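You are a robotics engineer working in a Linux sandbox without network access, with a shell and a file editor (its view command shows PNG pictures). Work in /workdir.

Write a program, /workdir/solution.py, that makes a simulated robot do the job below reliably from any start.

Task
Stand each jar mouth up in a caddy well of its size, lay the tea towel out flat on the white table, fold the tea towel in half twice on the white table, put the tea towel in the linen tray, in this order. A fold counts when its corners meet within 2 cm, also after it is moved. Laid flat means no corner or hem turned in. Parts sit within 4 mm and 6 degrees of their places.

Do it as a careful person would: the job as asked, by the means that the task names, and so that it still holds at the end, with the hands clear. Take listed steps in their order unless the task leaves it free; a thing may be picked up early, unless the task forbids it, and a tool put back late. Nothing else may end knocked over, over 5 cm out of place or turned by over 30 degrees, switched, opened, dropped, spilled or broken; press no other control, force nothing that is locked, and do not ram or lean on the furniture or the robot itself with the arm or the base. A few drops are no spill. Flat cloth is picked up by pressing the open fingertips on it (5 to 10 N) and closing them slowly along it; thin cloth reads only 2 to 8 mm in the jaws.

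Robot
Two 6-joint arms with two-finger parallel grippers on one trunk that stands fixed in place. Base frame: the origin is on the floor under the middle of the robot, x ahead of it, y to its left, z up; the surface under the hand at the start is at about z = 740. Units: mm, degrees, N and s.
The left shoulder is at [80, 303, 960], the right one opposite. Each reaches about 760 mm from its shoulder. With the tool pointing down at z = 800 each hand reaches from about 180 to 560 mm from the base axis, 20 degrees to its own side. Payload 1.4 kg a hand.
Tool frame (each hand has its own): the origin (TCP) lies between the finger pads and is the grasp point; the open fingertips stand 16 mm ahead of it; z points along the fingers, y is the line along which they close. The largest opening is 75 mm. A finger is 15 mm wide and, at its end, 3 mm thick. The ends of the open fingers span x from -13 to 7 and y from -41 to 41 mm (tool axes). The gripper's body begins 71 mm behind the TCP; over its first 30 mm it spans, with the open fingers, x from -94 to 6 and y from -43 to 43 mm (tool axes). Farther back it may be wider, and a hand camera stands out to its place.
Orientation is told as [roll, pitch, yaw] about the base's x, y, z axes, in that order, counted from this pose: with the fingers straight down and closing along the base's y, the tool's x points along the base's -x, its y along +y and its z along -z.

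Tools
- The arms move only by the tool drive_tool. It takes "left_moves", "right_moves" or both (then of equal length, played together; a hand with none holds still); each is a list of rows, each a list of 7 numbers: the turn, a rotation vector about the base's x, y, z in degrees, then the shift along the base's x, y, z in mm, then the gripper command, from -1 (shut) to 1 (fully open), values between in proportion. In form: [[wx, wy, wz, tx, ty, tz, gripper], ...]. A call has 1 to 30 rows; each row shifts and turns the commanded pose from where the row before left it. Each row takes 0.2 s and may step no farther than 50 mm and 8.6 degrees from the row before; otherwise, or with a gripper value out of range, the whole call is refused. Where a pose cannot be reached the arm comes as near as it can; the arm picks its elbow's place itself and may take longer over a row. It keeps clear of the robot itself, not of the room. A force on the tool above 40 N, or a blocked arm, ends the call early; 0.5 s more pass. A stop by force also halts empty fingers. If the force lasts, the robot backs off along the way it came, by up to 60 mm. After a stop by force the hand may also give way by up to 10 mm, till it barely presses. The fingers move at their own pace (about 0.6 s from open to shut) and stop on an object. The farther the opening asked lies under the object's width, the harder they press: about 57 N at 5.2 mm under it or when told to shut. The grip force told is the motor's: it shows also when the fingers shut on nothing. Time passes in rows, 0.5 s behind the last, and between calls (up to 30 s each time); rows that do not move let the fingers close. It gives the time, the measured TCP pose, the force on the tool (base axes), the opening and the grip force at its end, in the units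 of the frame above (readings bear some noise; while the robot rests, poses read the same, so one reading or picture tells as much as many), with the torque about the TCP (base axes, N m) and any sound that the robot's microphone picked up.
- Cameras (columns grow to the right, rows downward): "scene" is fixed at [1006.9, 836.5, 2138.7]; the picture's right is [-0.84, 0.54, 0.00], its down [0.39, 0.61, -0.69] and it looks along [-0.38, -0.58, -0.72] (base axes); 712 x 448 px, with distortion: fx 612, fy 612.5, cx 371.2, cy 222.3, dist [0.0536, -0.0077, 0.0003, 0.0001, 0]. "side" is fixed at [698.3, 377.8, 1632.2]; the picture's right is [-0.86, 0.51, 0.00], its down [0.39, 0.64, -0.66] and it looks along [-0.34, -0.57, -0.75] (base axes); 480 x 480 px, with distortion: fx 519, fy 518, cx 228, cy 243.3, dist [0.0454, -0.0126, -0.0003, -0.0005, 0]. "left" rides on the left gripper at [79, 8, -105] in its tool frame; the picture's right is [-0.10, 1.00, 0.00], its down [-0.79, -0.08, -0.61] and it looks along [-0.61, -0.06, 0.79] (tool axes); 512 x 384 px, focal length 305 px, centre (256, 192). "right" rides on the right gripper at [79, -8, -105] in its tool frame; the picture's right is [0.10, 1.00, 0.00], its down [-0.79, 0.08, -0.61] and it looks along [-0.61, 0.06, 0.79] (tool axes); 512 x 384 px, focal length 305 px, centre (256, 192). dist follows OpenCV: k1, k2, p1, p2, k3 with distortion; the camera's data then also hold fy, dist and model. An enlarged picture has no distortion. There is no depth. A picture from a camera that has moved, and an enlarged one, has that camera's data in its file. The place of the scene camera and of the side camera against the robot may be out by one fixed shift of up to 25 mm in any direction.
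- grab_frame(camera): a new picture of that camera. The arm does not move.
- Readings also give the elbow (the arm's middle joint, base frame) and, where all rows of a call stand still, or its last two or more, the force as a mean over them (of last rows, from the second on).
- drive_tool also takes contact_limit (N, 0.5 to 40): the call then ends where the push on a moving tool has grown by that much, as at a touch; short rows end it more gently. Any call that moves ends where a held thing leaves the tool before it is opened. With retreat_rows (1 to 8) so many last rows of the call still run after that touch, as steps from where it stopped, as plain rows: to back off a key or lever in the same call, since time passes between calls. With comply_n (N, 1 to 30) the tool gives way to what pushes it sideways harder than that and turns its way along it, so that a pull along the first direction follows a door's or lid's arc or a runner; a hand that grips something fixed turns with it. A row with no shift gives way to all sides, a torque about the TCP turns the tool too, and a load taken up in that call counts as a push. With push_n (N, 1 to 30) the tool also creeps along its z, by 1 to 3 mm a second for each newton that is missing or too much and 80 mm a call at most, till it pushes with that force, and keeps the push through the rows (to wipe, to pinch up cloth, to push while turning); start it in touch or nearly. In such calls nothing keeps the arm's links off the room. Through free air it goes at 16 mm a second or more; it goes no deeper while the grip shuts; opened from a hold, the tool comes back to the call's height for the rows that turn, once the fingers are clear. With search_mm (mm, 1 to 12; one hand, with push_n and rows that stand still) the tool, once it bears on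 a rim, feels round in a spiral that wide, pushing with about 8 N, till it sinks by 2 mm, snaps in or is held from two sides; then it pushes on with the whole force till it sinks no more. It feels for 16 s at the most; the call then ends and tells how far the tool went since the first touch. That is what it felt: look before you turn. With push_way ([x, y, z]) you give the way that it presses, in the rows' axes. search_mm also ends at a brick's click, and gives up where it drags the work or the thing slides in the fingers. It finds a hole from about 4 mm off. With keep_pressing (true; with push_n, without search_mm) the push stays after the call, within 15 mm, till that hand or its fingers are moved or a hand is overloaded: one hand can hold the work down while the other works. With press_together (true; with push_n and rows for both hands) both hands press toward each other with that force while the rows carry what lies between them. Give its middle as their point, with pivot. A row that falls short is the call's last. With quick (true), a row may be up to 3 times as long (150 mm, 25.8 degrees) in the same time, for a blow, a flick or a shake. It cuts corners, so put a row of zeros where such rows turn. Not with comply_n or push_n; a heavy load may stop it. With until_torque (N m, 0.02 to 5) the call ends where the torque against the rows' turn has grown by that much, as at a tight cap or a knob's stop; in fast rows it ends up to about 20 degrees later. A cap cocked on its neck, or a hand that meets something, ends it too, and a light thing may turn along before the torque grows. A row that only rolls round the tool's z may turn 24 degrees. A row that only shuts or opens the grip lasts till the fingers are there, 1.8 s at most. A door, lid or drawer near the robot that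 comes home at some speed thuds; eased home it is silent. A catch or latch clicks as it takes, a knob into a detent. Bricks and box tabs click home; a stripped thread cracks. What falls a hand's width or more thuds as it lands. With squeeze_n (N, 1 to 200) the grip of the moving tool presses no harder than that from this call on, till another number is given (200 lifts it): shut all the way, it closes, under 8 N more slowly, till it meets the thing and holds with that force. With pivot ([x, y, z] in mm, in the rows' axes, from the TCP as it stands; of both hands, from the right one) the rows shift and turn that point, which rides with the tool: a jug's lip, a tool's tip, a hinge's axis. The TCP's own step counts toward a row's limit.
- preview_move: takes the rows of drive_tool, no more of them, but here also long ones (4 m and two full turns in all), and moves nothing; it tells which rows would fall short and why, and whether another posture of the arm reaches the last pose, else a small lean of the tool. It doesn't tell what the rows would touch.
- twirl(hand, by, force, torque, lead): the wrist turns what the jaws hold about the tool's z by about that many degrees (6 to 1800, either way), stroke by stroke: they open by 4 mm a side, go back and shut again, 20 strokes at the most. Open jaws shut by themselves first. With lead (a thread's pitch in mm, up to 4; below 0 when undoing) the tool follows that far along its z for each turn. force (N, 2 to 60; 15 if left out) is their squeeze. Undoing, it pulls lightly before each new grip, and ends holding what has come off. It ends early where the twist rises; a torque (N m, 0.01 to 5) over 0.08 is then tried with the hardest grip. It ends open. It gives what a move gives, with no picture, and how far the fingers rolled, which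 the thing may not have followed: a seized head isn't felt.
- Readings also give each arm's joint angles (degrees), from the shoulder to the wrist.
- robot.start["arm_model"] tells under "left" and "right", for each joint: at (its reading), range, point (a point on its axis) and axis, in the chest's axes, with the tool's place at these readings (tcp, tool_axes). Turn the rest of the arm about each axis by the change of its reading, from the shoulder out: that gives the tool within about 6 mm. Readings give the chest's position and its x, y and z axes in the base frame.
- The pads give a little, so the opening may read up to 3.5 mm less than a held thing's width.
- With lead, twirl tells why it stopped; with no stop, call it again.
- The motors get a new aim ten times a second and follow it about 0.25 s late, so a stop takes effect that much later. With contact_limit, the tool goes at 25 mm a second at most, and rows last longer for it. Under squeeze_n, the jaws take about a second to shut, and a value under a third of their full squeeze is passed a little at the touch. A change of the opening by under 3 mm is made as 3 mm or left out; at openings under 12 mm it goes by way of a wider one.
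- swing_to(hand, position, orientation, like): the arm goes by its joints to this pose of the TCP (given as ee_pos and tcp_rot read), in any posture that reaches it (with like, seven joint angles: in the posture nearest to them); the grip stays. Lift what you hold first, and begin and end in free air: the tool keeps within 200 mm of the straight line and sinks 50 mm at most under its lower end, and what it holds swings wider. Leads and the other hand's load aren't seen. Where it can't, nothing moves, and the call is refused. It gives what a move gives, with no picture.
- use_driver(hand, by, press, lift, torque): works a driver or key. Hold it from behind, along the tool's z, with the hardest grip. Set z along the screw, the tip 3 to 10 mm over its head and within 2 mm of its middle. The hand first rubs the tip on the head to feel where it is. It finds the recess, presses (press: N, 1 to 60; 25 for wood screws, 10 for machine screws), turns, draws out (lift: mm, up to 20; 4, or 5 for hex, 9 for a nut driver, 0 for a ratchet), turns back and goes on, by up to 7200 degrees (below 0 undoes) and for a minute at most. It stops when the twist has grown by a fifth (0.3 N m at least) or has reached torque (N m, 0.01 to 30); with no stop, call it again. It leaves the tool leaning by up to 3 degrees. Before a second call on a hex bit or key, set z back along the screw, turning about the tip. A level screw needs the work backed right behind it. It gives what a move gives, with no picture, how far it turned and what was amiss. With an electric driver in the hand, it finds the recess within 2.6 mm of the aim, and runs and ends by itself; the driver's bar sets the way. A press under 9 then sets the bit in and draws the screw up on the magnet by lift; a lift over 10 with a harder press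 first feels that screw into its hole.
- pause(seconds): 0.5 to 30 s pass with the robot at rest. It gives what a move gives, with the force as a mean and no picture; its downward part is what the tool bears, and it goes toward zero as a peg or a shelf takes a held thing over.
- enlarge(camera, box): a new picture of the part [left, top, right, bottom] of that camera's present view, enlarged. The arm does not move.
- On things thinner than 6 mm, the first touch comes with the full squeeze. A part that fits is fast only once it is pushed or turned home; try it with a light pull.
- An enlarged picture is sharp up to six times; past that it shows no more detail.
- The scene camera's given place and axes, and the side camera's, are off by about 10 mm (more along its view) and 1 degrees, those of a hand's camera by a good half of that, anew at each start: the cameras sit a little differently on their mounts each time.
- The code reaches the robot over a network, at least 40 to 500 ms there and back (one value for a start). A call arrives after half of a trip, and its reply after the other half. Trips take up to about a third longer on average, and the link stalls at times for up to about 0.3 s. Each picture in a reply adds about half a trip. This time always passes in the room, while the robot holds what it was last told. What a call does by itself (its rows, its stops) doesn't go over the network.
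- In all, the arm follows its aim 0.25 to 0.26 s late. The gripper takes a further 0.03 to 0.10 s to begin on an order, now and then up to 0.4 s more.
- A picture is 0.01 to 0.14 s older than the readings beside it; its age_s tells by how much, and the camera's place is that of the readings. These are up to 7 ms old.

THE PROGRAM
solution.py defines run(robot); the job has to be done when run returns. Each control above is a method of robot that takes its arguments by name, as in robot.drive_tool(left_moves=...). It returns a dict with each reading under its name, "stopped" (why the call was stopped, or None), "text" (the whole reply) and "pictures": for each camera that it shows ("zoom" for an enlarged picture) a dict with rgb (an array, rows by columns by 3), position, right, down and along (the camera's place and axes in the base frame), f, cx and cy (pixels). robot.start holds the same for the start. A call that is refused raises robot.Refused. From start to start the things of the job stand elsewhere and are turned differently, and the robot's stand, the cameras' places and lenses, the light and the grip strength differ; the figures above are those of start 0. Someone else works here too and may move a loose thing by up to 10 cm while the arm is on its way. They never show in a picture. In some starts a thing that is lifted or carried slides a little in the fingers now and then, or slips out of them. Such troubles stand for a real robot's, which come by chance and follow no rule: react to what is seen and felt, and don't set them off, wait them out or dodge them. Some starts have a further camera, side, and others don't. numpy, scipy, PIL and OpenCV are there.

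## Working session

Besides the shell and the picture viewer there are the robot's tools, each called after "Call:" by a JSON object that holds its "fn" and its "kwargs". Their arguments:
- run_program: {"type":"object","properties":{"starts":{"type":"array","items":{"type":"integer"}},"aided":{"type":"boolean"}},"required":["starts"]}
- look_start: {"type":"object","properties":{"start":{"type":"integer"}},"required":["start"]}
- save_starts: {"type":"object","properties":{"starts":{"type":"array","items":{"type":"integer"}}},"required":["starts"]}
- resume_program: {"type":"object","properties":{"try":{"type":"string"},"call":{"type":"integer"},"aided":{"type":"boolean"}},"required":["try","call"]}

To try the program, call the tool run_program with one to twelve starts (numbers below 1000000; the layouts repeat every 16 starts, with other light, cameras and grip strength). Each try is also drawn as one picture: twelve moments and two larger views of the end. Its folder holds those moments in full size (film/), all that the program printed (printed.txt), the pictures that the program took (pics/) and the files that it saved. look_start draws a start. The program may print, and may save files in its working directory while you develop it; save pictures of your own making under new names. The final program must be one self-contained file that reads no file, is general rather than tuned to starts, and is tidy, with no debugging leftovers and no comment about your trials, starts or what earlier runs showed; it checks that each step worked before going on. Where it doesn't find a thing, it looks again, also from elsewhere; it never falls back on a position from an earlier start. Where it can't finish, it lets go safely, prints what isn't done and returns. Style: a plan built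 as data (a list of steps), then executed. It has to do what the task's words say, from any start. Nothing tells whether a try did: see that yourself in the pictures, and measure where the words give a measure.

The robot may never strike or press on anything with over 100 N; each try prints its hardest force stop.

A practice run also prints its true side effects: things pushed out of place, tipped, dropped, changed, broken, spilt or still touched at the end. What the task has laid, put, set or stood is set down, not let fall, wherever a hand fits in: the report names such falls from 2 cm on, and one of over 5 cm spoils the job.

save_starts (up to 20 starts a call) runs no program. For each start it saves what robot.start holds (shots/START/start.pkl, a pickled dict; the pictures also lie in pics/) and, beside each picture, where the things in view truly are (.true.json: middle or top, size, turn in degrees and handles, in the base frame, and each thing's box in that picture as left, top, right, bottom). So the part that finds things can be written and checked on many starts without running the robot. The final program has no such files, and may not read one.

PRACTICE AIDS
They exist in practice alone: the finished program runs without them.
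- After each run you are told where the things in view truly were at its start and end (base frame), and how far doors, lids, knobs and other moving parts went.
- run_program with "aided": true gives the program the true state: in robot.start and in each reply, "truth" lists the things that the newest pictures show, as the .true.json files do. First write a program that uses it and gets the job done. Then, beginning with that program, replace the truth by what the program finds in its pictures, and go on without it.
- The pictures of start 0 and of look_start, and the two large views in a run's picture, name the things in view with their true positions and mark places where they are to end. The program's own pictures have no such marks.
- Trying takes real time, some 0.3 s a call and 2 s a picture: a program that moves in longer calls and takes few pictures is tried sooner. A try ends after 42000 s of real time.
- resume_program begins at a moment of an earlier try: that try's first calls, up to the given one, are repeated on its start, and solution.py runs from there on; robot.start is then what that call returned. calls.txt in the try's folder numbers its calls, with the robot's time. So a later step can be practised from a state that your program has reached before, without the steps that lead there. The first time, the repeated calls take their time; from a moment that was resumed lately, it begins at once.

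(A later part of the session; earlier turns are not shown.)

```bash
cd /workdir; cat src/45_room.py src/50_station.py; sed -n 1,200p dev/x_r.py | head -60; cat dev/r2.sh; ls runs/076_start34 | head -50
```

```text
# ---------------------------------------------------------------------------------------- the room

SAFE_RADIUS, SAFE_HEIGHT = 490.0, TABLE_Z + 105


class Room:
    """What is known to stand around the robot."""

    def __init__(self):
        self.table = self.tray = self.caddy = self.jars = None
        self.towel = np.zeros((0, 2))

    @property
    def free_wells(self):
        return [well for well in range(len(WELL_PLACES)) if all(jar.well != well for jar in self.jars)]

    def move_caddy(self, place):
        self.caddy.place[:] = place
        for jar in self.jars:
            if jar.well is not None:
                jar.foot = well_foot(self.caddy, jar.well)

    def from_towel(self, points):
        """Level distance from points to the towel, as it was last seen."""
        return KDTree(self.towel).query(points[..., :2])[0]

    def open_table(self, points):
        """How far the bare table reaches round points on it."""
        return np.min([self.free_space(points), self.tray.outside(points), -self.table.outside(points)], axis=0)

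    def before_wall(self, points):
        """How far points lie short of the wall, which runs along the table's far edge."""
        away = self.table.axes[:, 1] * np.sign(self.table.axes[:, 1] @ self.table.middle)
        return TABLE_HALF[1] - (points - self.table.middle) @ away

    def free_space(self, points, ignore=()):
        """Distance from points to the nearest thing, the table's top aside."""
        height = points[..., 2]
        beside = abs(points[..., :2] - TRUNK_MIDDLE) - TRUNK_HALF
        gaps = [outside_prism(outside_prism(beside[..., 0], beside[..., 1]),
                              np.maximum(height - TRUNK_TOP, TRUNK_BOTTOM - height)),
                norm(points[..., :2] - MAST_PLACE) - MAST_RADIUS - 30]
        if self.table:
            gaps.append(self.before_wall(points))
        if self.caddy and self.caddy not in ignore:
            gaps.append(outside_prism(self.caddy.outside(points), height - CADDY_TOP))
        if self.tray:
            gaps.append(outside_prism(abs(self.tray.outside(points) + 2) - 2, height - TRAY_TOP))
        if self.jars is None:
            gaps.append(height - SAFE_HEIGHT)
        for jar in self.jars or ():
            if jar not in ignore:
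                gaps.append(jar.distance(points))
        return np.min(gaps, axis=0)

    def clearance(self, arm, joints, opening=FULL_OPENING, ignore=(), lift=0.0):
        """Distance from an arm to the nearest thing.

        The fingertips may touch the table, and count as higher by `lift` against all else.
        """
        centres, radii = arm.balls(joints, opening)
        over_table = centres[..., 2] - TABLE_Z + np.where(radii < 6, 25, 0)
        gaps = np.minimum(self.free_space(centres + np.outer(radii < 9, lift * UP), ignore), over_table)
        if not self.table:
            gaps = np.minimum(gaps, SAFE_RADIUS - norm((centres - arm.base)[..., :2]))
        return np.minimum((gaps - radii).min(axis=-1), arm.own_gap(centres, radii))


def gap_between(arm, joints, other, other_joints, openings=(FULL_OPENING, FULL_OPENING)):
    """Distance between the two arms, as they are or, if that is less, as the robot reads them."""
    return np.minimum(*(ball_gap(*arm.balls(joints - share * arm.offset, openings[0]),
                                 *other.balls(other_joints - share * other.offset, openings[1])) for share in (0, 1)))


def ball_gap(mine, my_radii, theirs, their_radii):
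    squares = ((mine ** 2).sum(-1)[..., :, None] + (theirs ** 2).sum(-1)[..., None, :]
               - 2 * mine @ np.swapaxes(theirs, -1, -2))
    sway = LIMB_SWAY * (np.arange(len(my_radii)) >= HAND_COUNT)
    return (np.sqrt(np.maximum(squares, 0)) - (my_radii + sway)[:, None] - their_radii - sway).min(axis=(-1, -2))


# -------------------------------------------------------------------------- getting about, looking

FOLDED = np.array([0, -35, 115, 75, 0, 0]) * DEG


class Station:
    """The robot at its table: safe travel, pictures and the calibration."""

    def __init__(self, robot):
        self.rig, self.random = Rig(robot), np.random.default_rng(0)
        self.arms = self.rig.arms
        hands = {arm.name: arm for arm in self.arms}
        self.cameras = {name: Camera(name, picture, hands.get(name))
                        for name, picture in robot.start["pictures"].items()}
        self.forget()

    def forget(self):
        """Drops all that has been learnt of the room and the cameras."""
        self.room = Room()
        self.fixed = [camera for camera in self.cameras.values() if not camera.arm]
        self.calibration = Calibration(self.arms, self.cameras.values())

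    def clearance(self, arm, joints, opening=FULL_OPENING, ignore=()):
        """Distance from an arm to the room and to the other arm as it stands."""
        other = self.rig.other(arm)
        return np.minimum(self.room.clearance(arm, joints, opening, ignore),
                          gap_between(arm, joints, other, other.joints, (opening, other.width)) - 5)

    def route(self, arm, goal, ignore=()):
        """A joint path to the goal that keeps clear, by way of raised postures if need be."""
        start, opening = arm.joints, max(arm.opening, arm.width)
        ends = self.clearance(arm, np.array([start, goal]), opening, ignore)

        def detours(q):
            position, tool = arm.forward(q)
            poses = [position + 50 * UP, position + 110 * UP, position - 70 * tool[:, 2] + 40 * UP]
            postures = [q] + [arm.inverse(p, tool) for p in poses]
            postures += [q + np.array([swivel * arm.side, -lift, 0, 0, 0, 0]) * DEG
                         for swivel, lift in ((0, 15), (0, 30), (10, 3), (25, 0), (25, 20), (-25, 10))]
            postures += [np.append(q[0] + swivel * arm.side * DEG, FOLDED[1:]) for swivel in (0, 35)]
            return [p for p in postures if p is q or arm.slack(p) > 0]

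        def length(vias):
            return abs(np.diff([start, *vias, goal], axis=0)).max(axis=1).sum()

        narrow = None
        for vias in sorted(itertools.product(detours(start), detours(goal)), key=length):
            legs = zip((start, *vias), (*vias, goal))
            path = np.vstack([np.linspace(a, b, int(abs(b - a).max() / (2.5 * DEG)) + 2) for a, b in legs])
            way = np.concatenate([[0], np.cumsum(norm(np.diff(arm.forward(path)[0], axis=0)))])
            needed = np.minimum(22, np.minimum(ends[0] + 0.1 * way, ends[1] + 0.1 * (way[-1] - way)) - 3)
            gaps = self.clearance(arm, path, opening, ignore)
            if (gaps > needed).all():
                return path
            if narrow is None and (gaps > np.minimum(needed - 3, 10)).all():
                narrow = path
        if narrow is None:
            raise Trouble(f"the {arm.name} arm has no clear way")
        return narrow

    def travel(self, arm, goal, ignore=(), speed=1.0, rest=1):
        if abs(goal - arm.joints).max() > 1.5 * DEG:
            self.rig.follow({arm: self.route(arm, goal, ignore)}, speed, rest=rest)

    def visit(self, arm, postures):
        """Travels to the first of some postures to which there is a clear way; returns its number."""
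        for number, posture in enumerate(postures[:6]):
            try:
                path = self.route(arm, posture)
            except Trouble:
                continue
            if abs(posture - arm.joints).max() > 1.5 * DEG:
                self.rig.follow({arm: path}, rest=2)
            return number
        raise Trouble(f"the {arm.name} arm has no clear way")

    def park(self, *arms, showing=np.zeros((0, 3))):
        """Folds arms away, each where it hides least of some points from the fixed cameras."""
        waiting = list(arms or self.arms)
        for number, arm in enumerate(waiting):
            postures = FOLDED + np.outer([55, 90, 125, 20], [arm.side * DEG, 0, 0, 0, 0, 0])
            centres, radii = arm.balls(postures, arm.width)
            cost = 0.03 * abs(postures - arm.joints).max(axis=1) + [0, 0.03, 0.06, 0.06]
            for camera in self.fixed if len(showing) else ():
                eye = camera.pose()[0]
                beside = norm(np.cross(centres[:, :, None] - eye, unit(showing - eye)))
                cost += (beside < radii[:, None] + 15).any(axis=1).mean(axis=1)
            try:
                self.visit(arm, postures[np.argsort(cost + 9 * (self.clearance(arm, postures) < 25))])
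            except Trouble:
                if number:
                    raise
                waiting += [self.rig.other(arm), arm]

    def let_go(self, *arms):
        """Opens hands and lifts those that are low off whatever is under them."""
        for arm in arms or self.arms:
            if arm.opening < FULL_OPENING:
                self.rig.set_jaws({arm: min(max(arm.width + 18, 45), FULL_OPENING)})
            position, tool = arm.pose
            path = arm.inverse(np.linspace(position, at_height(position, SAFE_HEIGHT + 45), 12), tool)
            path = path[np.minimum.accumulate(arm.slack(path)) > min(arm.slack(arm.joints), 0) - 2 * DEG]
            if position[2] < SAFE_HEIGHT + 35:
                self.rig.follow({arm: path}, speed=0.4)
            arm.opening = FULL_OPENING

    def look(self, camera, around=None):
        """A new view; with points `around`, enlarged to what holds them, or None if they are out of sight."""
        if around is not None:
            pixels = camera.pixels(around, camera.pose())
            low, high = (np.clip(edge, 0, camera.size).astype(int) for edge in (pixels.min(0), pixels.max(0)))
            if (high - low).min() < 12:
                return None
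            if (camera.size / (high - low)).min() > 1.3:
                reply = self.rig.call("enlarge", camera=camera.name, box=[*low.tolist(), *high.tolist()])
                return View(camera, reply["pictures"]["zoom"], self.arms)
        return View(camera, self.rig.call("grab_frame", camera=camera.name)["pictures"][camera.name], self.arms)

    def watch(self, around):
        """Views of some points from the fixed cameras."""
        return [view for view in (self.look(camera, around) for camera in self.fixed) if view]

    def viewpoints(self, arm, points, weights=1.0, margin=15):
        """Clear postures that show much of some points, and how steeply they show each (0: not at all)."""
        camera = self.cameras[arm.name]
        joints = self.random.uniform([-1.1, -0.9, 0.7, 0, -0.6, -1.75], [1.1, 1.2, 2.6, 1.45, 0.6, 1.75], (12000, 6))
        joints[:, 0] += bearing(points.mean(axis=0) - arm.base)
        joints = joints[arm.slack(joints) > 0]
        eyes, axes = arm.camera(joints)
        seen = camera.clear_of_fingers(points, (eyes, axes), margin)
        best = np.argsort(-(seen * weights).sum(axis=1), kind="stable")[:500]
        best = best[self.clearance(arm, joints[best]) > 28]
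        sight = unit(eyes[best, None] - points)
        steepness = seen[best] * sight[..., 2]
        for z in (TRUNK_BOTTOM, TRUNK_TOP):
            crossing = points + sight * (z - points[:, 2:]) / np.maximum(sight[..., 2:], 1e-3)
            steepness *= (abs(crossing[..., :2] - TRUNK_MIDDLE) > TRUNK_HALF).any(axis=-1) | (eyes[best, 2:] < z)
        return joints[best], steepness

    def overlook(self, arms, points, enlarged=False):
        """Views, one for each arm listed, that together show as much of some points as can be."""
        views, times_seen = [], np.zeros(len(points))
        for arm in arms:
            weights = 1 / (1 + 3 * times_seen) ** 2
            joints, steepness = self.viewpoints(arm, points, weights)
            if not steepness.any():
                continue
            gain = np.sqrt(steepness) @ weights * (1 - 0.03 * abs(joints - arm.joints).max(axis=1))
            order = np.argsort(-gain)
            times_seen += steepness[order[self.visit(arm, joints[order])]]
            views.append(self.look(self.cameras[arm.name], surroundings(points, 30) if enlarged else None))
        return [view for view in views if view]


def surroundings(points, margin, rise=0.0):
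    """The corners of boxes around points, for choosing what to enlarge."""
    steps = np.array(list(itertools.product((-margin, margin), (-margin, margin), (0, rise))))
    return (np.reshape(points, (-1, 1, 3)) + steps).reshape(-1, 3)


def experiment(robot):
    st=take_over(robot,'/workdir/runs/026_start1/t325.pk'); watch_work(st,False); lenient()
    w=TowelWork(st); w.closed_side=np.array([0,1.,0]); st.room.towel=np.array([[450.,0]])+square_steps(150,50)[:,:2]
    def shots(l): c=towel_truth(st,SPY); film(st,surroundings(w.towel.middle,125),['scene','side'],l); film(st,surroundings(c.mean(0),45),['scene'],l)
    w.haul([doublings(st,w.towel,w.closed_side)]); shots('folded'); w.stow(); shots('stowed')
#!/bin/bash
cd /workdir; date; L=$(ls -d runs/*/ | tail -${1:-2}); for d in $L; do echo $d; cat $d/out.txt | dev/c.sh | grep -v "see_towel\|END" | cut -d' ' -f3- | cut -c1-250; done
python3 - $L <<'G'
import sys,cv2,numpy as np
ims=[cv2.imread(d+'film1.png') for d in sys.argv[1:]]; cv2.imwrite('/workdir/view/a.png',np.vstack([i for i in ims if i is not None]))
G
calls.txt
film
film.png
film1.png
log.pk
out.txt
pics
printed.txt
solution.py
step0.pk
step1.pk
step2.pk
step3.pk
step4.pk
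step5.pk
step6.pk
t166.pk
t166.png
t192.pk
t192.png
t227.pk
t227.png
t261.pk
t261.png
t281.pk
t281.png
t343.pk
t343.png
t384.pk
t384.png
```

```bash
cd /workdir; cat build.py; cat dev/harness.py dev/jr.py | cut -c1-220; sed -n 1,200p dev/kit6.py | head -40 | cut -c1-200; cat src/30_view.py
```

```text
import glob,sys
s=''.join(open(f).read() for f in sorted(glob.glob('/workdir/src/*.py'))).rstrip()+'\n'
open('/workdir/dev/sol.py','w').write(s)
if len(sys.argv)>1:
    s+='\n\n'+''.join(open('/workdir/dev/'+f+'.py').read() for f in ('harness','jr','kit3','kit6'))+open('/workdir/dev/'+sys.argv[1]).read()
open('/workdir/solution.py','w').write(s)
compile(s,'solution.py','exec'); print(len(s.split('\n')),'lines')
import sys,os,time,pickle,traceback,resource
np.set_printoptions(precision=2,suppress=True,linewidth=200)
class Spy:
    def __init__(s,robot):
        s.robot=robot; s.start=robot.start; s.Refused=robot.Refused; s.t0=time.time(); s.n=0; s.time=0; s.truth=robot.start.get('truth'); s.known={t['name']:t for t in s.truth or []}
        s.f=open('log.pk','wb'); s.note('start',{},robot.start)
    def note(s,name,k,r):
        r=dict(r); r['pictures']={c:dict(p,rgb=cv2.imencode('.png',p['rgb'],[cv2.IMWRITE_PNG_COMPRESSION,1])[1]) for c,p in r.get('pictures',{}).items()}
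        pickle.dump((name,k,r),s.f); s.f.flush()
    def __getattr__(s,name):
        def call(**k):
            r=getattr(s.robot,name)(**k); s.n+=1; s.time=r.get('time',s.time); s.truth=r.get('truth') or s.truth; s.last=r; s.known.update({t['name']:t for t in s.truth or []})
            s.note(name,k,r); return r
        return call
    def thing(s,n): return [t for t in s.truth or [] if n in t['name']]
def say(*a):
    print('[%d %.0fs r%.0f c%.0f]'%(SPY.n,SPY.time,time.time()-SPY.t0,time.process_time()),*a,flush=True)
def startno(): return int(os.getcwd().split('start')[-1].split('_')[0])
def trace(name,show=lambda r,*a,**k:r,owner=None):
    f=getattr(owner,name) if owner else globals()[name]
    def g(*a,**k):
        try: r=f(*a,**k)
        except Trouble as e: say(name,'TROUBLE',e); raise
        t=show(r,*a,**k)
        if t is not ...: say(name,t)
        return r
    if owner: setattr(owner,name,g)
    else: globals()[name]=g
real_run=globals().get('run')
def run(robot):
    global SPY
    SPY=Spy(robot); sys.stdout=open('out.txt','w')
    try: experiment(SPY)
    except Exception: print(traceback.format_exc())
    say('END maxrss',resource.getrusage(resource.RUSAGE_SELF).ru_maxrss//1024)
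def dump(obj,name):
    import types
    m=types.ModuleType('sol'); sys.modules['sol']=m
    for k,v in list(globals().items()):
        if isinstance(v,type) and v.__module__ in('<run_path>','__main__','sol'): v.__module__='sol'; setattr(m,k,v)
    pickle.dump(obj,open(name,'wb'))
def save(st,name):
    r=st.rig.robot; st.rig.robot=None; t=st.__dict__.pop('last_towel',None); dump((st,SPY.known),name+'.pk'); st.rig.robot=r; st.last_towel=t; say('SAVED',name,'after call',SPY.n)
def truth_map(st,robot):
    tt=[t for t in robot.known.values() if t['name']=='white table'][0]; T=Landmark.table([*tt['top'][:2],tt['yaw']*DEG])
    return lambda p: st.room.table.to_room(T.to_own(np.array(p,float)))
def jar_truth(robot,st,m):
    f=truth_map(st,robot); js=robot.thing('washed'); c=robot.known['jar caddy']
    if not js: return None
    t=min(js,key=lambda t:norm(f(t['centre'])-m.arm.pose[0])); C=Landmark.caddy([*c['centre'][:2],(c['yaw']+90)*DEG])
    return ((C.to_own(np.array(t['centre']))-[WELL_PLACES[m.well or 0],0,m.kind.height/2+774])@C.axes.T).round(),t['tilt'],c['centre'][:2],c['yaw']
def trace_jars(robot,st):
    trace('measure_jar',lambda r,v,k,f,*a:((r[0]-f).round(1),round(float(r[2]),2)) if norm(r[0]-f)>4 or r[2]<.36 else ...)
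    trace('measure_caddy',lambda r,*a:(r[0][:3].round(1),round(float(r[1]),2)))
    trace('next_transfer',lambda t,p:(t.jar.kind.name,t.jar.foot,t.goal.well,t.arm.name,np.array([t.lean,t.pick_yaw,t.place_yaw])/DEG,round(t.merit,1)),JarPlanner)
    for n in('enter','seat'): trace(n,lambda r,m,*a:(r,(m.foot-m.mouth).round(),jar_truth(robot,st,m)),JarMove)
    trace('run',lambda r,m:jar_truth(robot,st,m),JarMove)
    trace('check_grip',lambda r,m:'SLID' if r else ...,JarMove)
    trace('look_for_jars',lambda r,st:[(j.kind.name,j.foot.round(),j.well,(np.array(j.tilt)/DEG).round()) for j in st.room.jars])
    trace('fit_fallen_jar',lambda r,*a:(r[0].middle.round(),(r[0].tilt/DEG).round(),round(r[1],2),[(truth_map(st,robot)(t['centre']).round(),t['tilt']) for t in robot.thing('washed') if t['tilt']>5]))
    trace('resync',lambda r,*a:'',Rig)
def hook_angles(a):
    R=a.pose[1]; n=R[:,1]*np.sign(R[:,1]@[1,0,1.]); side=unit(np.cross(R[:,2],UP)); side*=np.sign(side[0]); return 'pitch %.0f roll %.0f head %.0f'%(np.arcsin(-R[2,2])/DEG,np.arcsin(n@side)/DEG,bearin
def relay(st,h,label,hang,end,ahead=0.,**kw):
    hook,helper=h.arms; p=h.pulls[hook]; sg=np.sign(p.roll[-1]); w=np.array([0,0,0,0,0,0,0,.08,.4,.88,1]); r=np.minimum(HOOK_ROLL/HOOK_ROLL[4],1)*hang+w*(end-hang)
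    q=h.pulls[helper]; flip=max((0.,np.pi),key=lambda f:(q.attitude(q.outward[-1],0,0,f,0,0,0)*helper.pose[1]).sum()); t=p.track.copy(); t[3:]+=ahead*unit(at_height(t[-1]-t[5],0.))
    g=Haul(st,replace(p,roll=sg*r*DEG,track=t,**kw),replace(q,flips=(flip,))); say('==',label,hang,end,ahead,'cost',round(g.cost,1))
    if g.cost>1e3: return h
    top=(TOP+1)*SUBSTEPS; s=np.linspace(0,1,13)[1:,None]; ps={}
    for a in g.arms:
        j=a.joints+s**1.5*(g.paths[a][top]-a.joints); goal=a.tip_at(g.paths[a][top]); want=a.tip+(goal-a.tip)*np.hstack([s**2,s**2,np.sin(s*np.pi/2)]); ps[a]=a.shift_tip(j,want-a.tip_at(j))
    with suppress(Slip): st.rig.follow(ps,.5,rest=2)
    g.stretch(top,top+SUBSTEPS); g.advance(top+SUBSTEPS,-2*SUBSTEPS-1); st.rig.settle({a:g.posture(a,-2) for a in g.arms},within=6,tries=1); tell_lay(st,g); return g
def tell_lay(st,h):
    hook,helper=h.arms; p=h.pulls[helper]; way=unit(at_height(p.track[-1]-p.track[5],0.)); c=towel_truth(st,SPY); say('   LAID',local(c,way),gaps(c),'hook ahead',((hook.tip-helper.tip)@way).round(),'z
    film(st,surroundings(at_height((hook.tip+helper.tip)/2-70*way,TABLE_Z),130),['side',hook.name+'!'],'laid')
# ---------------------------------------------------------------------------------------- pictures

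def picture_pose(picture):
    left, _, right = np.linalg.svd(np.array([picture[k] for k in ("right", "down", "along")]).T)
    return np.array(picture["position"], float), left @ right


def sample(image, pixels, outside=np.nan):
    """The image's values at pixel positions, which are given in an array of any shape."""
    shape = pixels.shape[:-1]
    grid = np.clip(pixels, -1e4, 1e4).astype(np.float32).reshape(-1, shape[-1], 2)
    values = cv2.remap(image, grid, None, cv2.INTER_LINEAR, borderValue=(outside,) * 4)
    return values.reshape(shape + image.shape[2:])


def blur(image, sigma):
    return cv2.GaussianBlur(image.astype(np.float32), (0, 0), sigma)


def disc(radius):
    size = 2 * max(int(round(radius)), 1) + 1
    return cv2.getStructuringElement(cv2.MORPH_ELLIPSE, (size, size))


class Camera:
    """A camera that is fixed in the room or, with `arm`, rides on a hand."""

    def __init__(self, name, picture, arm=None):
        self.name, self.arm = name, arm
        self.given_pose = picture_pose(picture)
        self.focal, self.centre = picture["f"], np.array([picture["cx"], picture["cy"]])
        self.size = np.array(picture["rgb"].shape[1::-1])
        self.error = np.zeros(6)

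    def pose(self, read=None, sense=None):
        if self.arm:
            joints = self.arm.joints if read is None else self.arm.to_true(read, sense)
            return self.arm.camera(joints)
        position, axes = self.given_pose
        return position + axes @ self.error[:3], axes @ from_rotvec(self.error[3:])

    def pixels(self, points, pose):
        """Where points show in the whole picture, from one camera pose or from many."""
        position, axes = pose
        local = (points - position[..., None, :]) @ axes
        return self.centre + self.focal * local[..., :2] / np.maximum(local[..., 2:], 1.0)

    def clear_of_fingers(self, points, pose, margin=15):
        """Which points a hand's camera shows past its own fingers."""
        column, row = np.moveaxis(self.pixels(points, pose), -1, 0)
        beside = abs(column - self.centre[0])
        lowest = 150 + np.where(beside < 55, 120, np.maximum(beside - 110, 0))
        return (beside < self.centre[0] - margin) & (row > margin) & (row < lowest)


class View:
    """An undistorted picture with the pose of its camera and the places of the arms in it."""

    def __init__(self, camera, picture, arms):
        self.camera, self.rgb = camera, np.asarray(picture["rgb"], np.uint8)
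        self.focal, self.centre = picture["f"], np.array([picture["cx"], picture["cy"]]) - 0.5
        self.size = np.array(self.rgb.shape[1::-1])
        self.filled = np.ones(self.rgb.shape[:2], np.uint8)
        if picture.get("dist") is not None:
            ideal = np.array([[self.focal, 0, self.centre[0]], [0, self.focal, self.centre[1]], UP])
            lens = ideal.copy()
            lens[1, 1] = picture["fy"]
            self.rgb, self.filled = (cv2.undistort(image, lens, np.array(picture["dist"], float), None, ideal)
                                     for image in (self.rgb, self.filled))
        self.postures = [(arm, arm.read, arm.sense, arm.width) for arm in arms]
        self.posture = ()
        if camera.arm:
            (position, axes), (place, mount) = picture_pose(picture), CAMERA_MOUNT[camera.name]
            tool = axes @ mount.T
            self.posture = (camera.arm.inverse(position - tool @ place, tool), camera.arm.sense)
        self.refresh()

    def refresh(self):
        """Takes over the latest calibration."""
        self.position, self.axes = self.camera.pose(*self.posture)
        return self

    def depth(self, points):
        return (points - self.position) @ self.axes[:, 2]

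    def scale(self, point):
        """Pixels to the mm at a point."""
        return self.focal / max(self.depth(point), 1.0)

    def project(self, points):
        local = (points - self.position) @ self.axes
        return self.centre + self.focal * local[..., :2] / np.maximum(local[..., 2:], 1e-2)

    def shows(self, point):
        return self.depth(point) > 40 and (abs(2 * self.project(point) - self.size) < self.size).all()

    def rays(self, pixels):
        return at_height((np.asarray(pixels, float) - self.centre) / self.focal, 1.0) @ self.axes.T

    def on_plane(self, pixels, z):
        rays = self.rays(pixels)
        return self.position + rays * (z - self.position[2]) / np.minimum(rays[..., 2:], -1e-3)

    def unhidden(self):
        """1 where the picture shows the room, 0 where the robot may be in the way."""
        rim = heading(np.arange(0, 2 * np.pi, np.pi / 4))[:, :2] @ self.axes[:, :2].T
        slab = np.stack(np.meshgrid(np.linspace(-1, 1, 5), np.linspace(-1, 1, 15)), -1) * TRUNK_HALF
        mast = np.linspace(at_height(MAST_PLACE, TRUNK_TOP), at_height(MAST_PLACE, 1500.0), 8)
        bodies = [np.array([at_height(TRUNK_MIDDLE + slab, z) for z in (TRUNK_BOTTOM, TRUNK_TOP)]),
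                  mast[:, None] + MAST_RADIUS * rim]
        for arm, read, sense, width in self.postures:
            centres, radii = arm.balls(arm.to_true(read, sense), width)
            parts = [range(7), range(5, 10), range(10, 17), range(15, 20), range(20, 24)]
            if arm is not self.camera.arm:
                parts += [range(20, 27), range(27, 30), (25, 26, 30, 31), range(31, 37), range(36, 41)]
                bodies.append(np.array([centres[-1], arm.base - 40 * UP])[:, None] + 46 * rim)
            bodies += [centres[part, None] + (radii[part, None, None] + 3) * rim for part in map(list, parts)]
        mask = cv2.erode(self.filled, disc(2))
        for body in bodies:
            body = body[self.depth(body) > 15]
            if len(body) > 2:
                cv2.fillConvexPoly(mask, cv2.convexHull(self.project(body).astype(np.int32)), 0)
        return mask.astype(np.float32)

    def find_edges(self, image, points, normals, reach):
        """Looks across an outline for the steepest drop in brightness, going outward.

        The outline is level; `normals` point out of it. Returns the pixels found, the outline's
        normals in the picture and the strength of each edge (0 where there is none).
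        """
        pixels = self.project(points)
        along = unit(self.project(points + 0.5 * np.cross(normals, UP)) - pixels)
        across = along[:, ::-1] * [-1, 1]
        across *= np.sign(((self.project(points + 0.5 * normals) - pixels) * across).sum(1))[:, None]
        offsets = np.arange(-np.ceil(reach) - 1, np.ceil(reach) + 1.1, 0.5)
        profile = sample(image, pixels[:, None] + offsets[:, None] * across[:, None])
        drop = np.nan_to_num(profile[:, :-2] - profile[:, 2:])
        best = drop[:, 1:-1].argmax(axis=1) + 1
        before, peak, after = (drop[np.arange(len(best)), best + i] for i in (-1, 0, 1))
        valid = ~np.isnan(profile).any(axis=1) & (peak >= np.maximum(before, after))
        shift = offsets[best + 1] + 0.25 * (before - after) / np.minimum(before - 2 * peak + after, -1e-6)
        return pixels + (shift * valid)[:, None] * across, across, peak * valid * (self.depth(points) > 40)
```

View /workdir/runs/076_start34/t343.png

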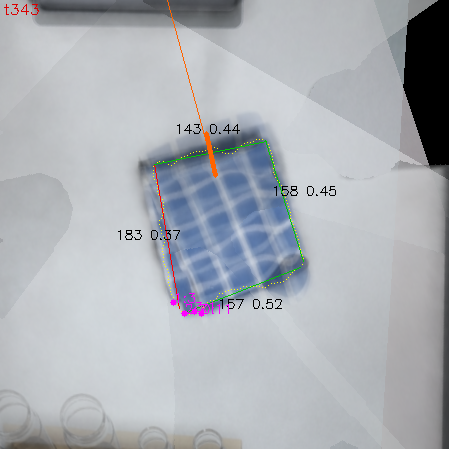

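```bash
cd /workdir
mv dev/kit6.py dev/old/kit6_relay.py
cat > dev/kit6.py <<'E'
NUDGE=Pinch(opening=40,lead=0,strictness=40,within=2.5,drop=1,force=6,firmness=30)
class Nudge(Haul):
    def run(self,towel):
        (arm,)=self.arms; pull=self.pulls[arm]; kind=pull.kind
        self.station.park(self.rig.other(arm)); self.hover([arm]); self.press([arm],kind.force)
        film(self.station,None,[arm.name+'!'],'down'); say(' down',(arm.tip-pull.track[0]).round(1),'cant %.1f'%(-np.arcsin(arm.pose[1][2,1]*np.sign(arm.pose[1][:,1]@heading(pull.outward[0])))/DEG),state(self.station)[0])
        with suppress(Slip): self.rig.send({arm:[arm.aim]*3},np.linspace(kind.opening,kind.opening-pull.by,4)[1:])
        film(self.station,None,[arm.name+'!'],'shut'); say(' shut',(arm.tip-pull.track[0]).round(1),grips(self),state(self.station)[0])
        with suppress(Slip): self.rig.follow({arm:arm.shift_tip(np.tile(arm.joints,(3,1)),np.outer([15,40,HOVER],UP))},speed=.4,rest=2)
        film(self.station,None,[arm.name+'!'],'up'); say(' up',*state(self.station))
def plan_nudge(corners,hems,k,shift,thick=2.,gmax=60):
    """corners bottom to top; hems = two inward unit vectors"""
    own=(corners-corners[0])@hems.T; g=np.stack(np.meshgrid(*[np.arange(-50.,110,2)]*2),-1).reshape(-1,2)
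    def top(p):
        ins=(p[:,None]>own).all(-1); return np.where(ins,np.arange(len(own)),-1).max(1),ins.sum(1)
    best=None
    for turn in (0,-10,10,-20,20):
        d=unit(hems@(turn_about(2,turn*DEG)@shift)); n=np.array([-d[1],d[0]]); foot=[a*d+b*n for a in(-4,4) for b in(-7,7)]
        okp=np.all([top(g+f)[0]==k for f in foot],0)
        for gap in np.arange(20,gmax,2.):
            q=g+gap*d; tq=np.array([top(q+f)[0] for f in foot]); ok=okp&(tq<k).all(0)&(tq>=0).all(0)
            if not ok.any(): continue
            room=np.zeros(len(g))
            for s in np.arange(2,40,2.): room+=2*(top(q-s*d)[0]<k)*(room>=s-2)
            by=np.minimum(np.minimum(room-2,norm(shift)),gap-16)
            cost=np.where(ok,gap*.3+.15*norm(g-own[k]-18)+2*(norm(shift)-by)+.3*abs(turn),1e9); i=cost.argmin()
            if not best or cost[i]<best[0]: best=cost[i],corners[0]+(g[i]+gap*d/2)@hems,d@hems,gap,by[i],(top(g[i:i+1])[1]-top(q[i:i+1])[1])[0]*thick
    return best
def nudge(st,corners,hems,k,shift,force=6,thick=2.,arms=None):
    b=plan_nudge(corners,hems,k,shift,thick)
    if not b: say('no nudge'); return
    _,spot,d,gap,by,step=b; kind=replace(NUDGE,opening=gap-3,force=force,cant=np.arctan(step/(gap-by/2))); spot=at_height(spot,TABLE_Z+2.)
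    opts=[Option(reach_cost(st.room,a,spot),[Pull(a,kind,np.array([spot,spot]),np.full(2,bearing(d)),10*UP)],Nudge) for a in arms or st.arms]
    h=best_haul(st,opts); say('NUDGE layer',k,'shift',shift[:2].round(),'spot',spot[:2].round(),'d',d[:2].round(2),'gap',gap,'by',by,'step',step,h and round(h.cost,1))
    if h: h.pulls[h.arms[0]].by=by; h.run(None)
def stack_hems(tw,c):
    i=norm(tw.corners-c).argmin(); p=tw.corner_patches(UP)[i]; a=unit(p.hems[0]-left_of(p.hems[1])); return np.array([a,left_of(a)])
E
cat > dev/x_r.py <<'E'
def experiment(robot):
    st=take_over(robot,'/workdir/runs/076_start34/t343.pk'); watch_work(st,False); lenient()
    tw=see_towel(st,st.room.towel); order=[3,2,1,0]; C=lambda: towel_truth(st,SPY)[order]
    hems=stack_hems(tw,C().mean(0)); say('hems',hems.round(2),((C()-C()[0])@hems.T).round().tolist())
    def shots(l): film(st,surroundings(C().mean(0)+20*hems.sum(0),55),['scene','side'],l); say('   STACK',((C()-C()[0])@hems.T).round().tolist(),gaps(C()))
    film(st,surroundings(tw.middle,125),['scene','side'],'start'); film(st,surroundings(tw.middle,125),['scene'],'start'); shots('start')
    u=min(hems,key=lambda h:-h[0]); v=min(hems,key=lambda h:h[0])
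    nudge(st,C(),hems,3,-18*u); shots('D fwd')
    nudge(st,C(),hems,2,-12*v); shots('C out')
    nudge(st,C(),hems,3,at_height(C()[:3].mean(0)-C()[3],0.)); shots('D')
E
python3 build.py x_r.py; cat > /tmp/t.py <<'E'
import sys; sys.path.insert(0,'/workdir/dev')
src=open('/workdir/solution.py').read(); exec(src[:src.index('def experiment(robot):\n    st=take')])
c=np.array([[467,130,1],[455,133,2],[442,118,3],[476,133,11.]]); hems=np.array([[0,-1,0],[1,0,0.]])
import time; t=time.time()
print(plan_nudge(c,hems,3,np.array([-18,0,0.]))); print(plan_nudge(c,hems,2,np.array([0,12,0.])),time.time()-t)
E
python3 /tmp/t.py; grep -n "t343" runs/076_start34/out.txt | cut -c1-200
```

```text
3297 lines
(np.float64(11.26066017177982), array([472., 110.,   1.]), array([-1.,  0.,  0.]), np.float64(34.0), np.float64(18.0), np.float64(6.0))
(np.float64(15.95), array([463., 116.,   1.]), array([0., 1., 0.]), np.float64(24.0), np.float64(8.0), np.float64(2.0)) 3.339614152908325
72:[343 668s r1281 c62] SAVED t343 after call 343
73:[351 668s r1285 c62] see_towel ('t343', 'area 0.24 seen 1.00 rag 10', 'sides', array([145., 170., 176., 189.]), 'true', [39, 12, 14, 20, 23, 28], array([11.,  3.,  2.,  1.]), 'err', array([35., 15.
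```

Call:
{"fn": "resume_program", "kwargs": {"try": "076_start34", "call": 343, "aided": true}}

```text
start 34: the program ran to its end; ended at 734 s after 54 calls; force stops 0; side effects: none; picture: runs/077_start34/film.png
truly, at the start (base frame, mm): jar caddy middle [389.0, 342.0, 757.0], turned 92.0 degrees; small washed jar middle [615.0, 170.0, 773.0], turned -111.0 degrees; small washed jar middle [284.0, 156.0, 773.0], turned 18.0 degrees; large washed jar middle [715.0, 222.0, 787.0], turned -6.0 degrees; large washed jar middle [373.0, 167.0, 787.0], turned 144.0 degrees; tea towel middle [504.0, -32.0, 761.0], its own corners [[509.0, 8.0, 741.0], [428.0, -138.0, 760.0], [465.0, -55.0, 798.0], [590.0, 75.0, 741.0]], 24% lying open; white table top [492.0, -35.0, 740.0], turned 90.0 degrees; tray top [392.0, -355.0, 744.0], turned -90.0 degrees; linen tray middle [392.0, -355.0, 752.0], turned -90.0 degrees
truly, at the end (base frame, mm): jar caddy middle [386.0, 343.0, 757.0], turned 93.0 degrees; small washed jar middle [495.0, 348.0, 783.0], turned -92.0 degrees; small washed jar middle [434.0, 346.0, 783.0], turned 92.0 degrees; large washed jar middle [364.0, 342.0, 797.0], turned 41.0 degrees; large washed jar middle [285.0, 339.0, 797.0], turned 168.0 degrees; tea towel middle [505.0, 18.0, 745.0], its own corners [[484.0, 133.0, 750.0], [457.0, 126.0, 744.0], [469.0, 135.0, 741.0], [482.0, 131.0, 741.0]], 27% lying open; white table top [492.0, -35.0, 740.0], turned 90.0 degrees; tray top [392.0, -355.0, 744.0], turned -90.0 degrees; linen tray middle [392.0, -355.0, 752.0], turned -90.0 degrees
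```

```bash
cd /workdir; dev/r2.sh 1
```

```text
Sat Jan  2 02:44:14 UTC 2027
runs/077_start34/
hems [[-0.24 -0.97 0. ]
0.97 -0.24 0. ]] [[0.0 0.0] [0.0 -12.0] [17.0 -22.0] [-5.0 8.0]]
STACK [[0.0 0.0] [0.0 -12.0] [17.0 -22.0] [-5.0 8.0]] [12 39 14 20 28 23]
NUDGE layer 3 shift [-17. 4] spot [464. 104] d [-0.97 0.24] gap 34.0 by 18.0 step 6.0 0.4
down [-1.7 -1.8 -0.6] cant 12.8 [[476 133 9] [443 117 1] [455 132 6] [467 130 1]]
shut [-0.1 -0.6 -2.7] [l 12.4 0] [[480 132 8] [453 116 1] [463 131 7] [475 129 1]]
up [[480 133 9] [448 119 3] [461 132 1] [473 130 1]] [36 12 11 19 21 28]
STACK [[0.0 0.0] [1.0 -12.0] [17.0 -22.0] [-5.0 6.0]] [12 36 11 19 28 21]
NUDGE layer 2 shift [ 3. 12] spot [465. 113] d [0.24 0.97] gap 24.0 by 8.0 step 2.0 0.3
down [-1.9 0.5 -4.2] cant 5.5 [[481 132 4] [450 119 3] [463 132 1] [474 130 0]]
shut [-1.6 -0.4 -3.9] [l 11.6 1] [[483 136 7] [450 122 3] [463 131 1] [474 129 1]]
up [[483 136 8] [450 122 4] [464 134 2] [476 132 1]] [36 12 11 19 20 28]
STACK [[0.0 0.0] [1.0 -12.0] [16.0 -23.0] [-6.0 6.0]] [12 36 11 19 28 20]
NUDGE layer 3 shift [-20. -7] spot [472. 109] d [-0.94 -0.33] gap 40.0 by 20.765890836230085 step 4.0 0.4
down [-2.5 0.1 -2. ] cant 7.3 [[484 136 7] [450 123 2] [464 134 5] [476 132 1]]
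shut [-3.3 1.1 -3.5] [l 15.6 0] [[479 135 6] [456 127 2] [468 137 5] [481 133 1]]
up [[482 136 10] [455 129 4] [467 138 1] [480 134 1]] [29 14 9 15 18 26]
STACK [[0.0 0.0] [-1.0 -14.0] [11.0 -23.0] [-2.0 1.0]] [14 29 9 15 26 18]
```

View /workdir/view/a.png

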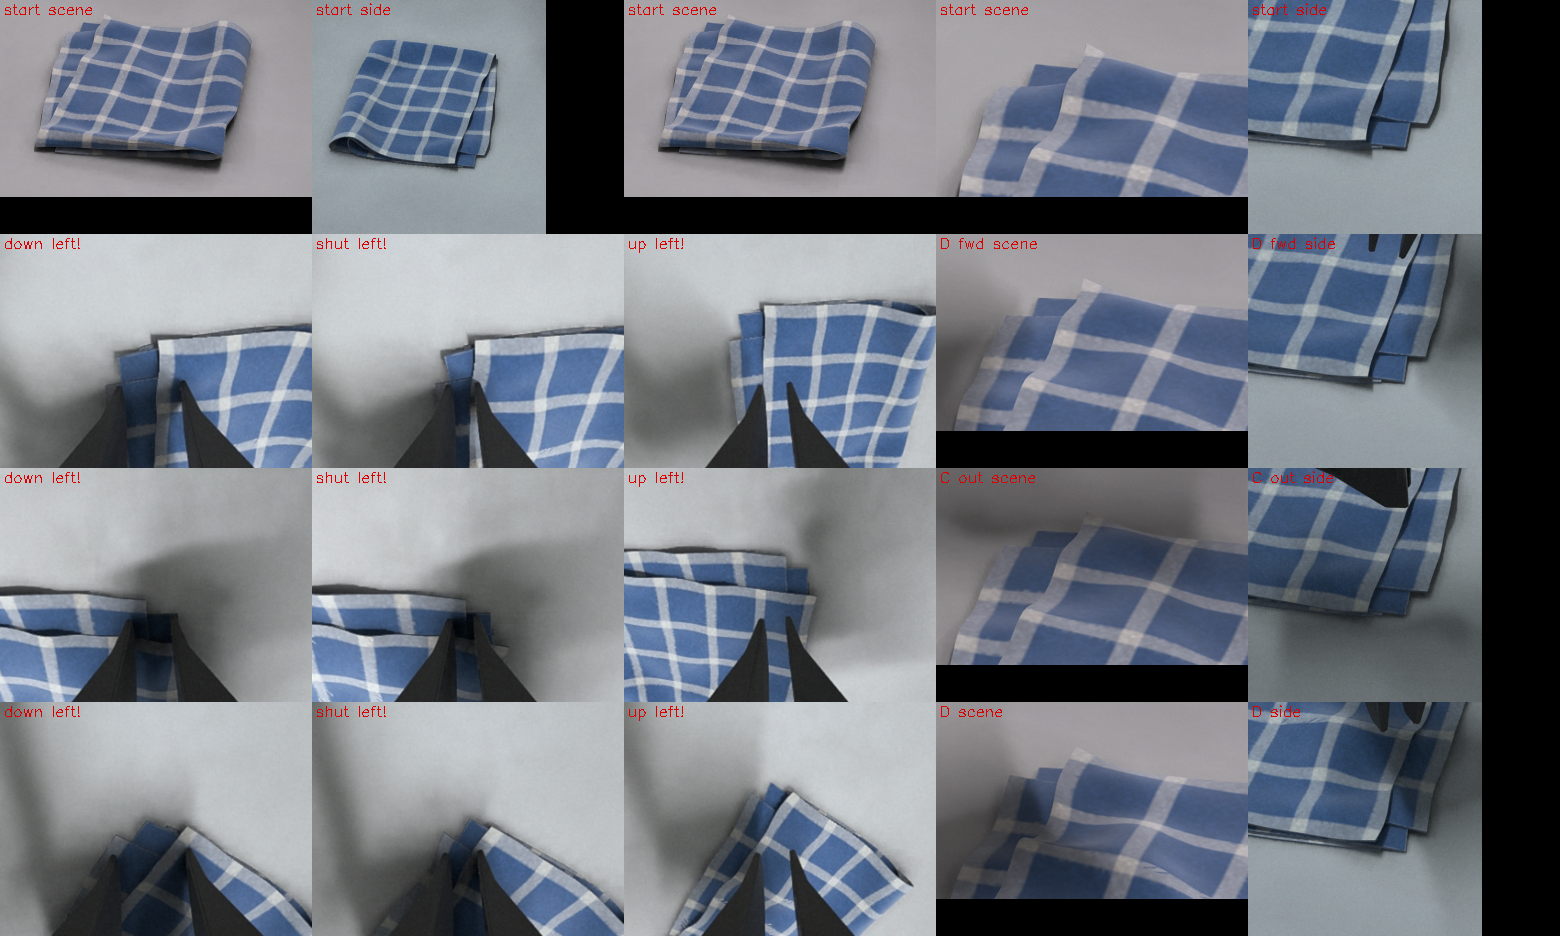

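```bash
cd /workdir
cat >> dev/kit6.py <<'E'
def nudge_at(st,spot,d,gap,by,cant,force):
    kind=replace(NUDGE,opening=gap-3,force=force,cant=cant*DEG); spot=at_height(spot,TABLE_Z+2.)
    h=best_haul(st,[Option(reach_cost(st.room,a,spot),[Pull(a,kind,np.array([spot,spot]),np.full(2,bearing(d)),10*UP)],Nudge) for a in st.arms[:1]])
    say('NUDGE',spot[:2].round(),'gap',gap,'by',by,'cant',cant,'force',force); h.pulls[h.arms[0]].by=by; h.run(None)
E
cat > dev/x_r.py <<'E'
def experiment(robot):
    st=take_over(robot,'/workdir/runs/076_start34/t343.pk'); watch_work(st,False); lenient()
    st.look(st.fixed[0]); order=[3,2,1,0]; C=lambda: towel_truth(st,SPY)[order]
    hems=np.array([[-.24,-.97,0],[.97,-.24,0]]); v,u=hems
    def shots(l): film(st,surroundings(C().mean(0)+60*hems.sum(0),105),['scene','side'],l); say('   STACK',((C()-C()[0])@hems.T).round().tolist(),gaps(C()))
    for cant,force in ((4,12),(1,12),(7,12),(4,3)):
        nudge_at(st,C()[3]+38*v-2*u,-u,40,16,cant,force); shots('D')
E
python3 build.py x_r.py
```

```text
3298 lines
```

Call:
{"fn": "resume_program", "kwargs": {"try": "076_start34", "call": 343, "aided": true}}

```text
start 34: the program ran to its end; ended at 743 s after 52 calls; force stops 0; side effects: none; picture: runs/078_start34/film.png
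truly, at the start (base frame, mm): jar caddy middle [389.0, 342.0, 757.0], turned 92.0 degrees; small washed jar middle [615.0, 170.0, 773.0], turned -111.0 degrees; small washed jar middle [284.0, 156.0, 773.0], turned 18.0 degrees; large washed jar middle [715.0, 222.0, 787.0], turned -6.0 degrees; large washed jar middle [373.0, 167.0, 787.0], turned 144.0 degrees; tea towel middle [504.0, -32.0, 761.0], its own corners [[509.0, 8.0, 741.0], [428.0, -138.0, 760.0], [465.0, -55.0, 798.0], [590.0, 75.0, 741.0]], 24% lying open; white table top [492.0, -35.0, 740.0], turned 90.0 degrees; tray top [392.0, -355.0, 744.0], turned -90.0 degrees; linen tray middle [392.0, -355.0, 752.0], turned -90.0 degrees
truly, at the end (base frame, mm): jar caddy middle [386.0, 343.0, 757.0], turned 93.0 degrees; small washed jar middle [495.0, 348.0, 783.0], turned -92.0 degrees; small washed jar middle [434.0, 346.0, 783.0], turned 92.0 degrees; large washed jar middle [364.0, 342.0, 797.0], turned 41.0 degrees; large washed jar middle [285.0, 339.0, 797.0], turned 168.0 degrees; tea towel middle [500.0, 18.0, 745.0], its own corners [[463.0, 136.0, 748.0], [446.0, 117.0, 744.0], [458.0, 132.0, 741.0], [468.0, 130.0, 741.0]], 27% lying open; white table top [492.0, -35.0, 740.0], turned 90.0 degrees; tray top [392.0, -355.0, 744.0], turned -90.0 degrees; linen tray middle [392.0, -355.0, 752.0], turned -90.0 degrees
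```

```bash
cd /workdir; dev/r2.sh 1
```

```text
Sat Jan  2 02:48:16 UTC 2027
runs/078_start34/
NUDGE [465. 97] gap 40 by 16 cant 4 force 12
down [-0.8 0.1 -4.5] cant 2.9 [[477 132 11] [442 118 1] [456 133 5] [467 130 1]]
shut [-2.1 1.2 -4.5] [l 20.4 0] [[469 133 17] [444 117 2] [457 133 5] [466 130 1]]
up [[465 135 7] [438 121 2] [453 134 1] [463 132 1]] [30 10 7 19 13 27]
STACK [[0.0 0.0] [1.0 -10.0] [16.0 -22.0] [-3.0 1.0]] [10 30 7 19 27 13]
NUDGE [454. 98] gap 40 by 16 cant 1 force 12
down [-3.1 0.3 -4.5] cant -0.5 [[467 136 8] [438 121 3] [453 134 4] [464 132 1]]
shut [ 5.7 -1.8 -4.8] [l 19.2 3] [[468 136 8] [441 119 4] [454 134 3] [465 133 1]]
up [[469 137 7] [439 122 2] [454 134 1] [465 133 1]] [33 11 8 19 16 28]
STACK [[0.0 0.0] [2.0 -11.0] [16.0 -23.0] [-5.0 3.0]] [11 33 8 19 28 16]
NUDGE [458. 100] gap 40 by 16 cant 7 force 12
down [-0.5 -0.8 -4. ] cant 6.0 [[473 136 12] [440 120 0] [456 134 2] [466 132 1]]
shut [-2.2 -0.2 -4.8] [l 20.4 0] [[463 138 12] [445 121 1] [458 134 3] [467 132 1]]
up [[461 139 8] [441 121 4] [456 134 1] [466 132 1]] [27 10 11 19 10 27]
STACK [[0.0 0.0] [1.0 -10.0] [16.0 -22.0] [-5.0 -7.0]] [10 27 11 19 27 10]
NUDGE [450. 102] gap 40 by 16 cant 4 force 3
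down [ 0.1 2.1 -3.2] cant 3.3 [[464 138 10] [442 121 4] [457 134 3] [467 132 1]]
shut [ 4.7 1.4 -3.2] [l 20.4 0] [[461 139 10] [447 120 2] [458 135 3] [468 133 1]]
up [[461 139 8] [444 119 4] [456 135 1] [466 133 1]] [26 10 10 19 9 26]
STACK [[0.0 0.0] [1.0 -10.0] [18.0 -18.0] [-5.0 -6.0]] [10 26 10 19 26 9]
```

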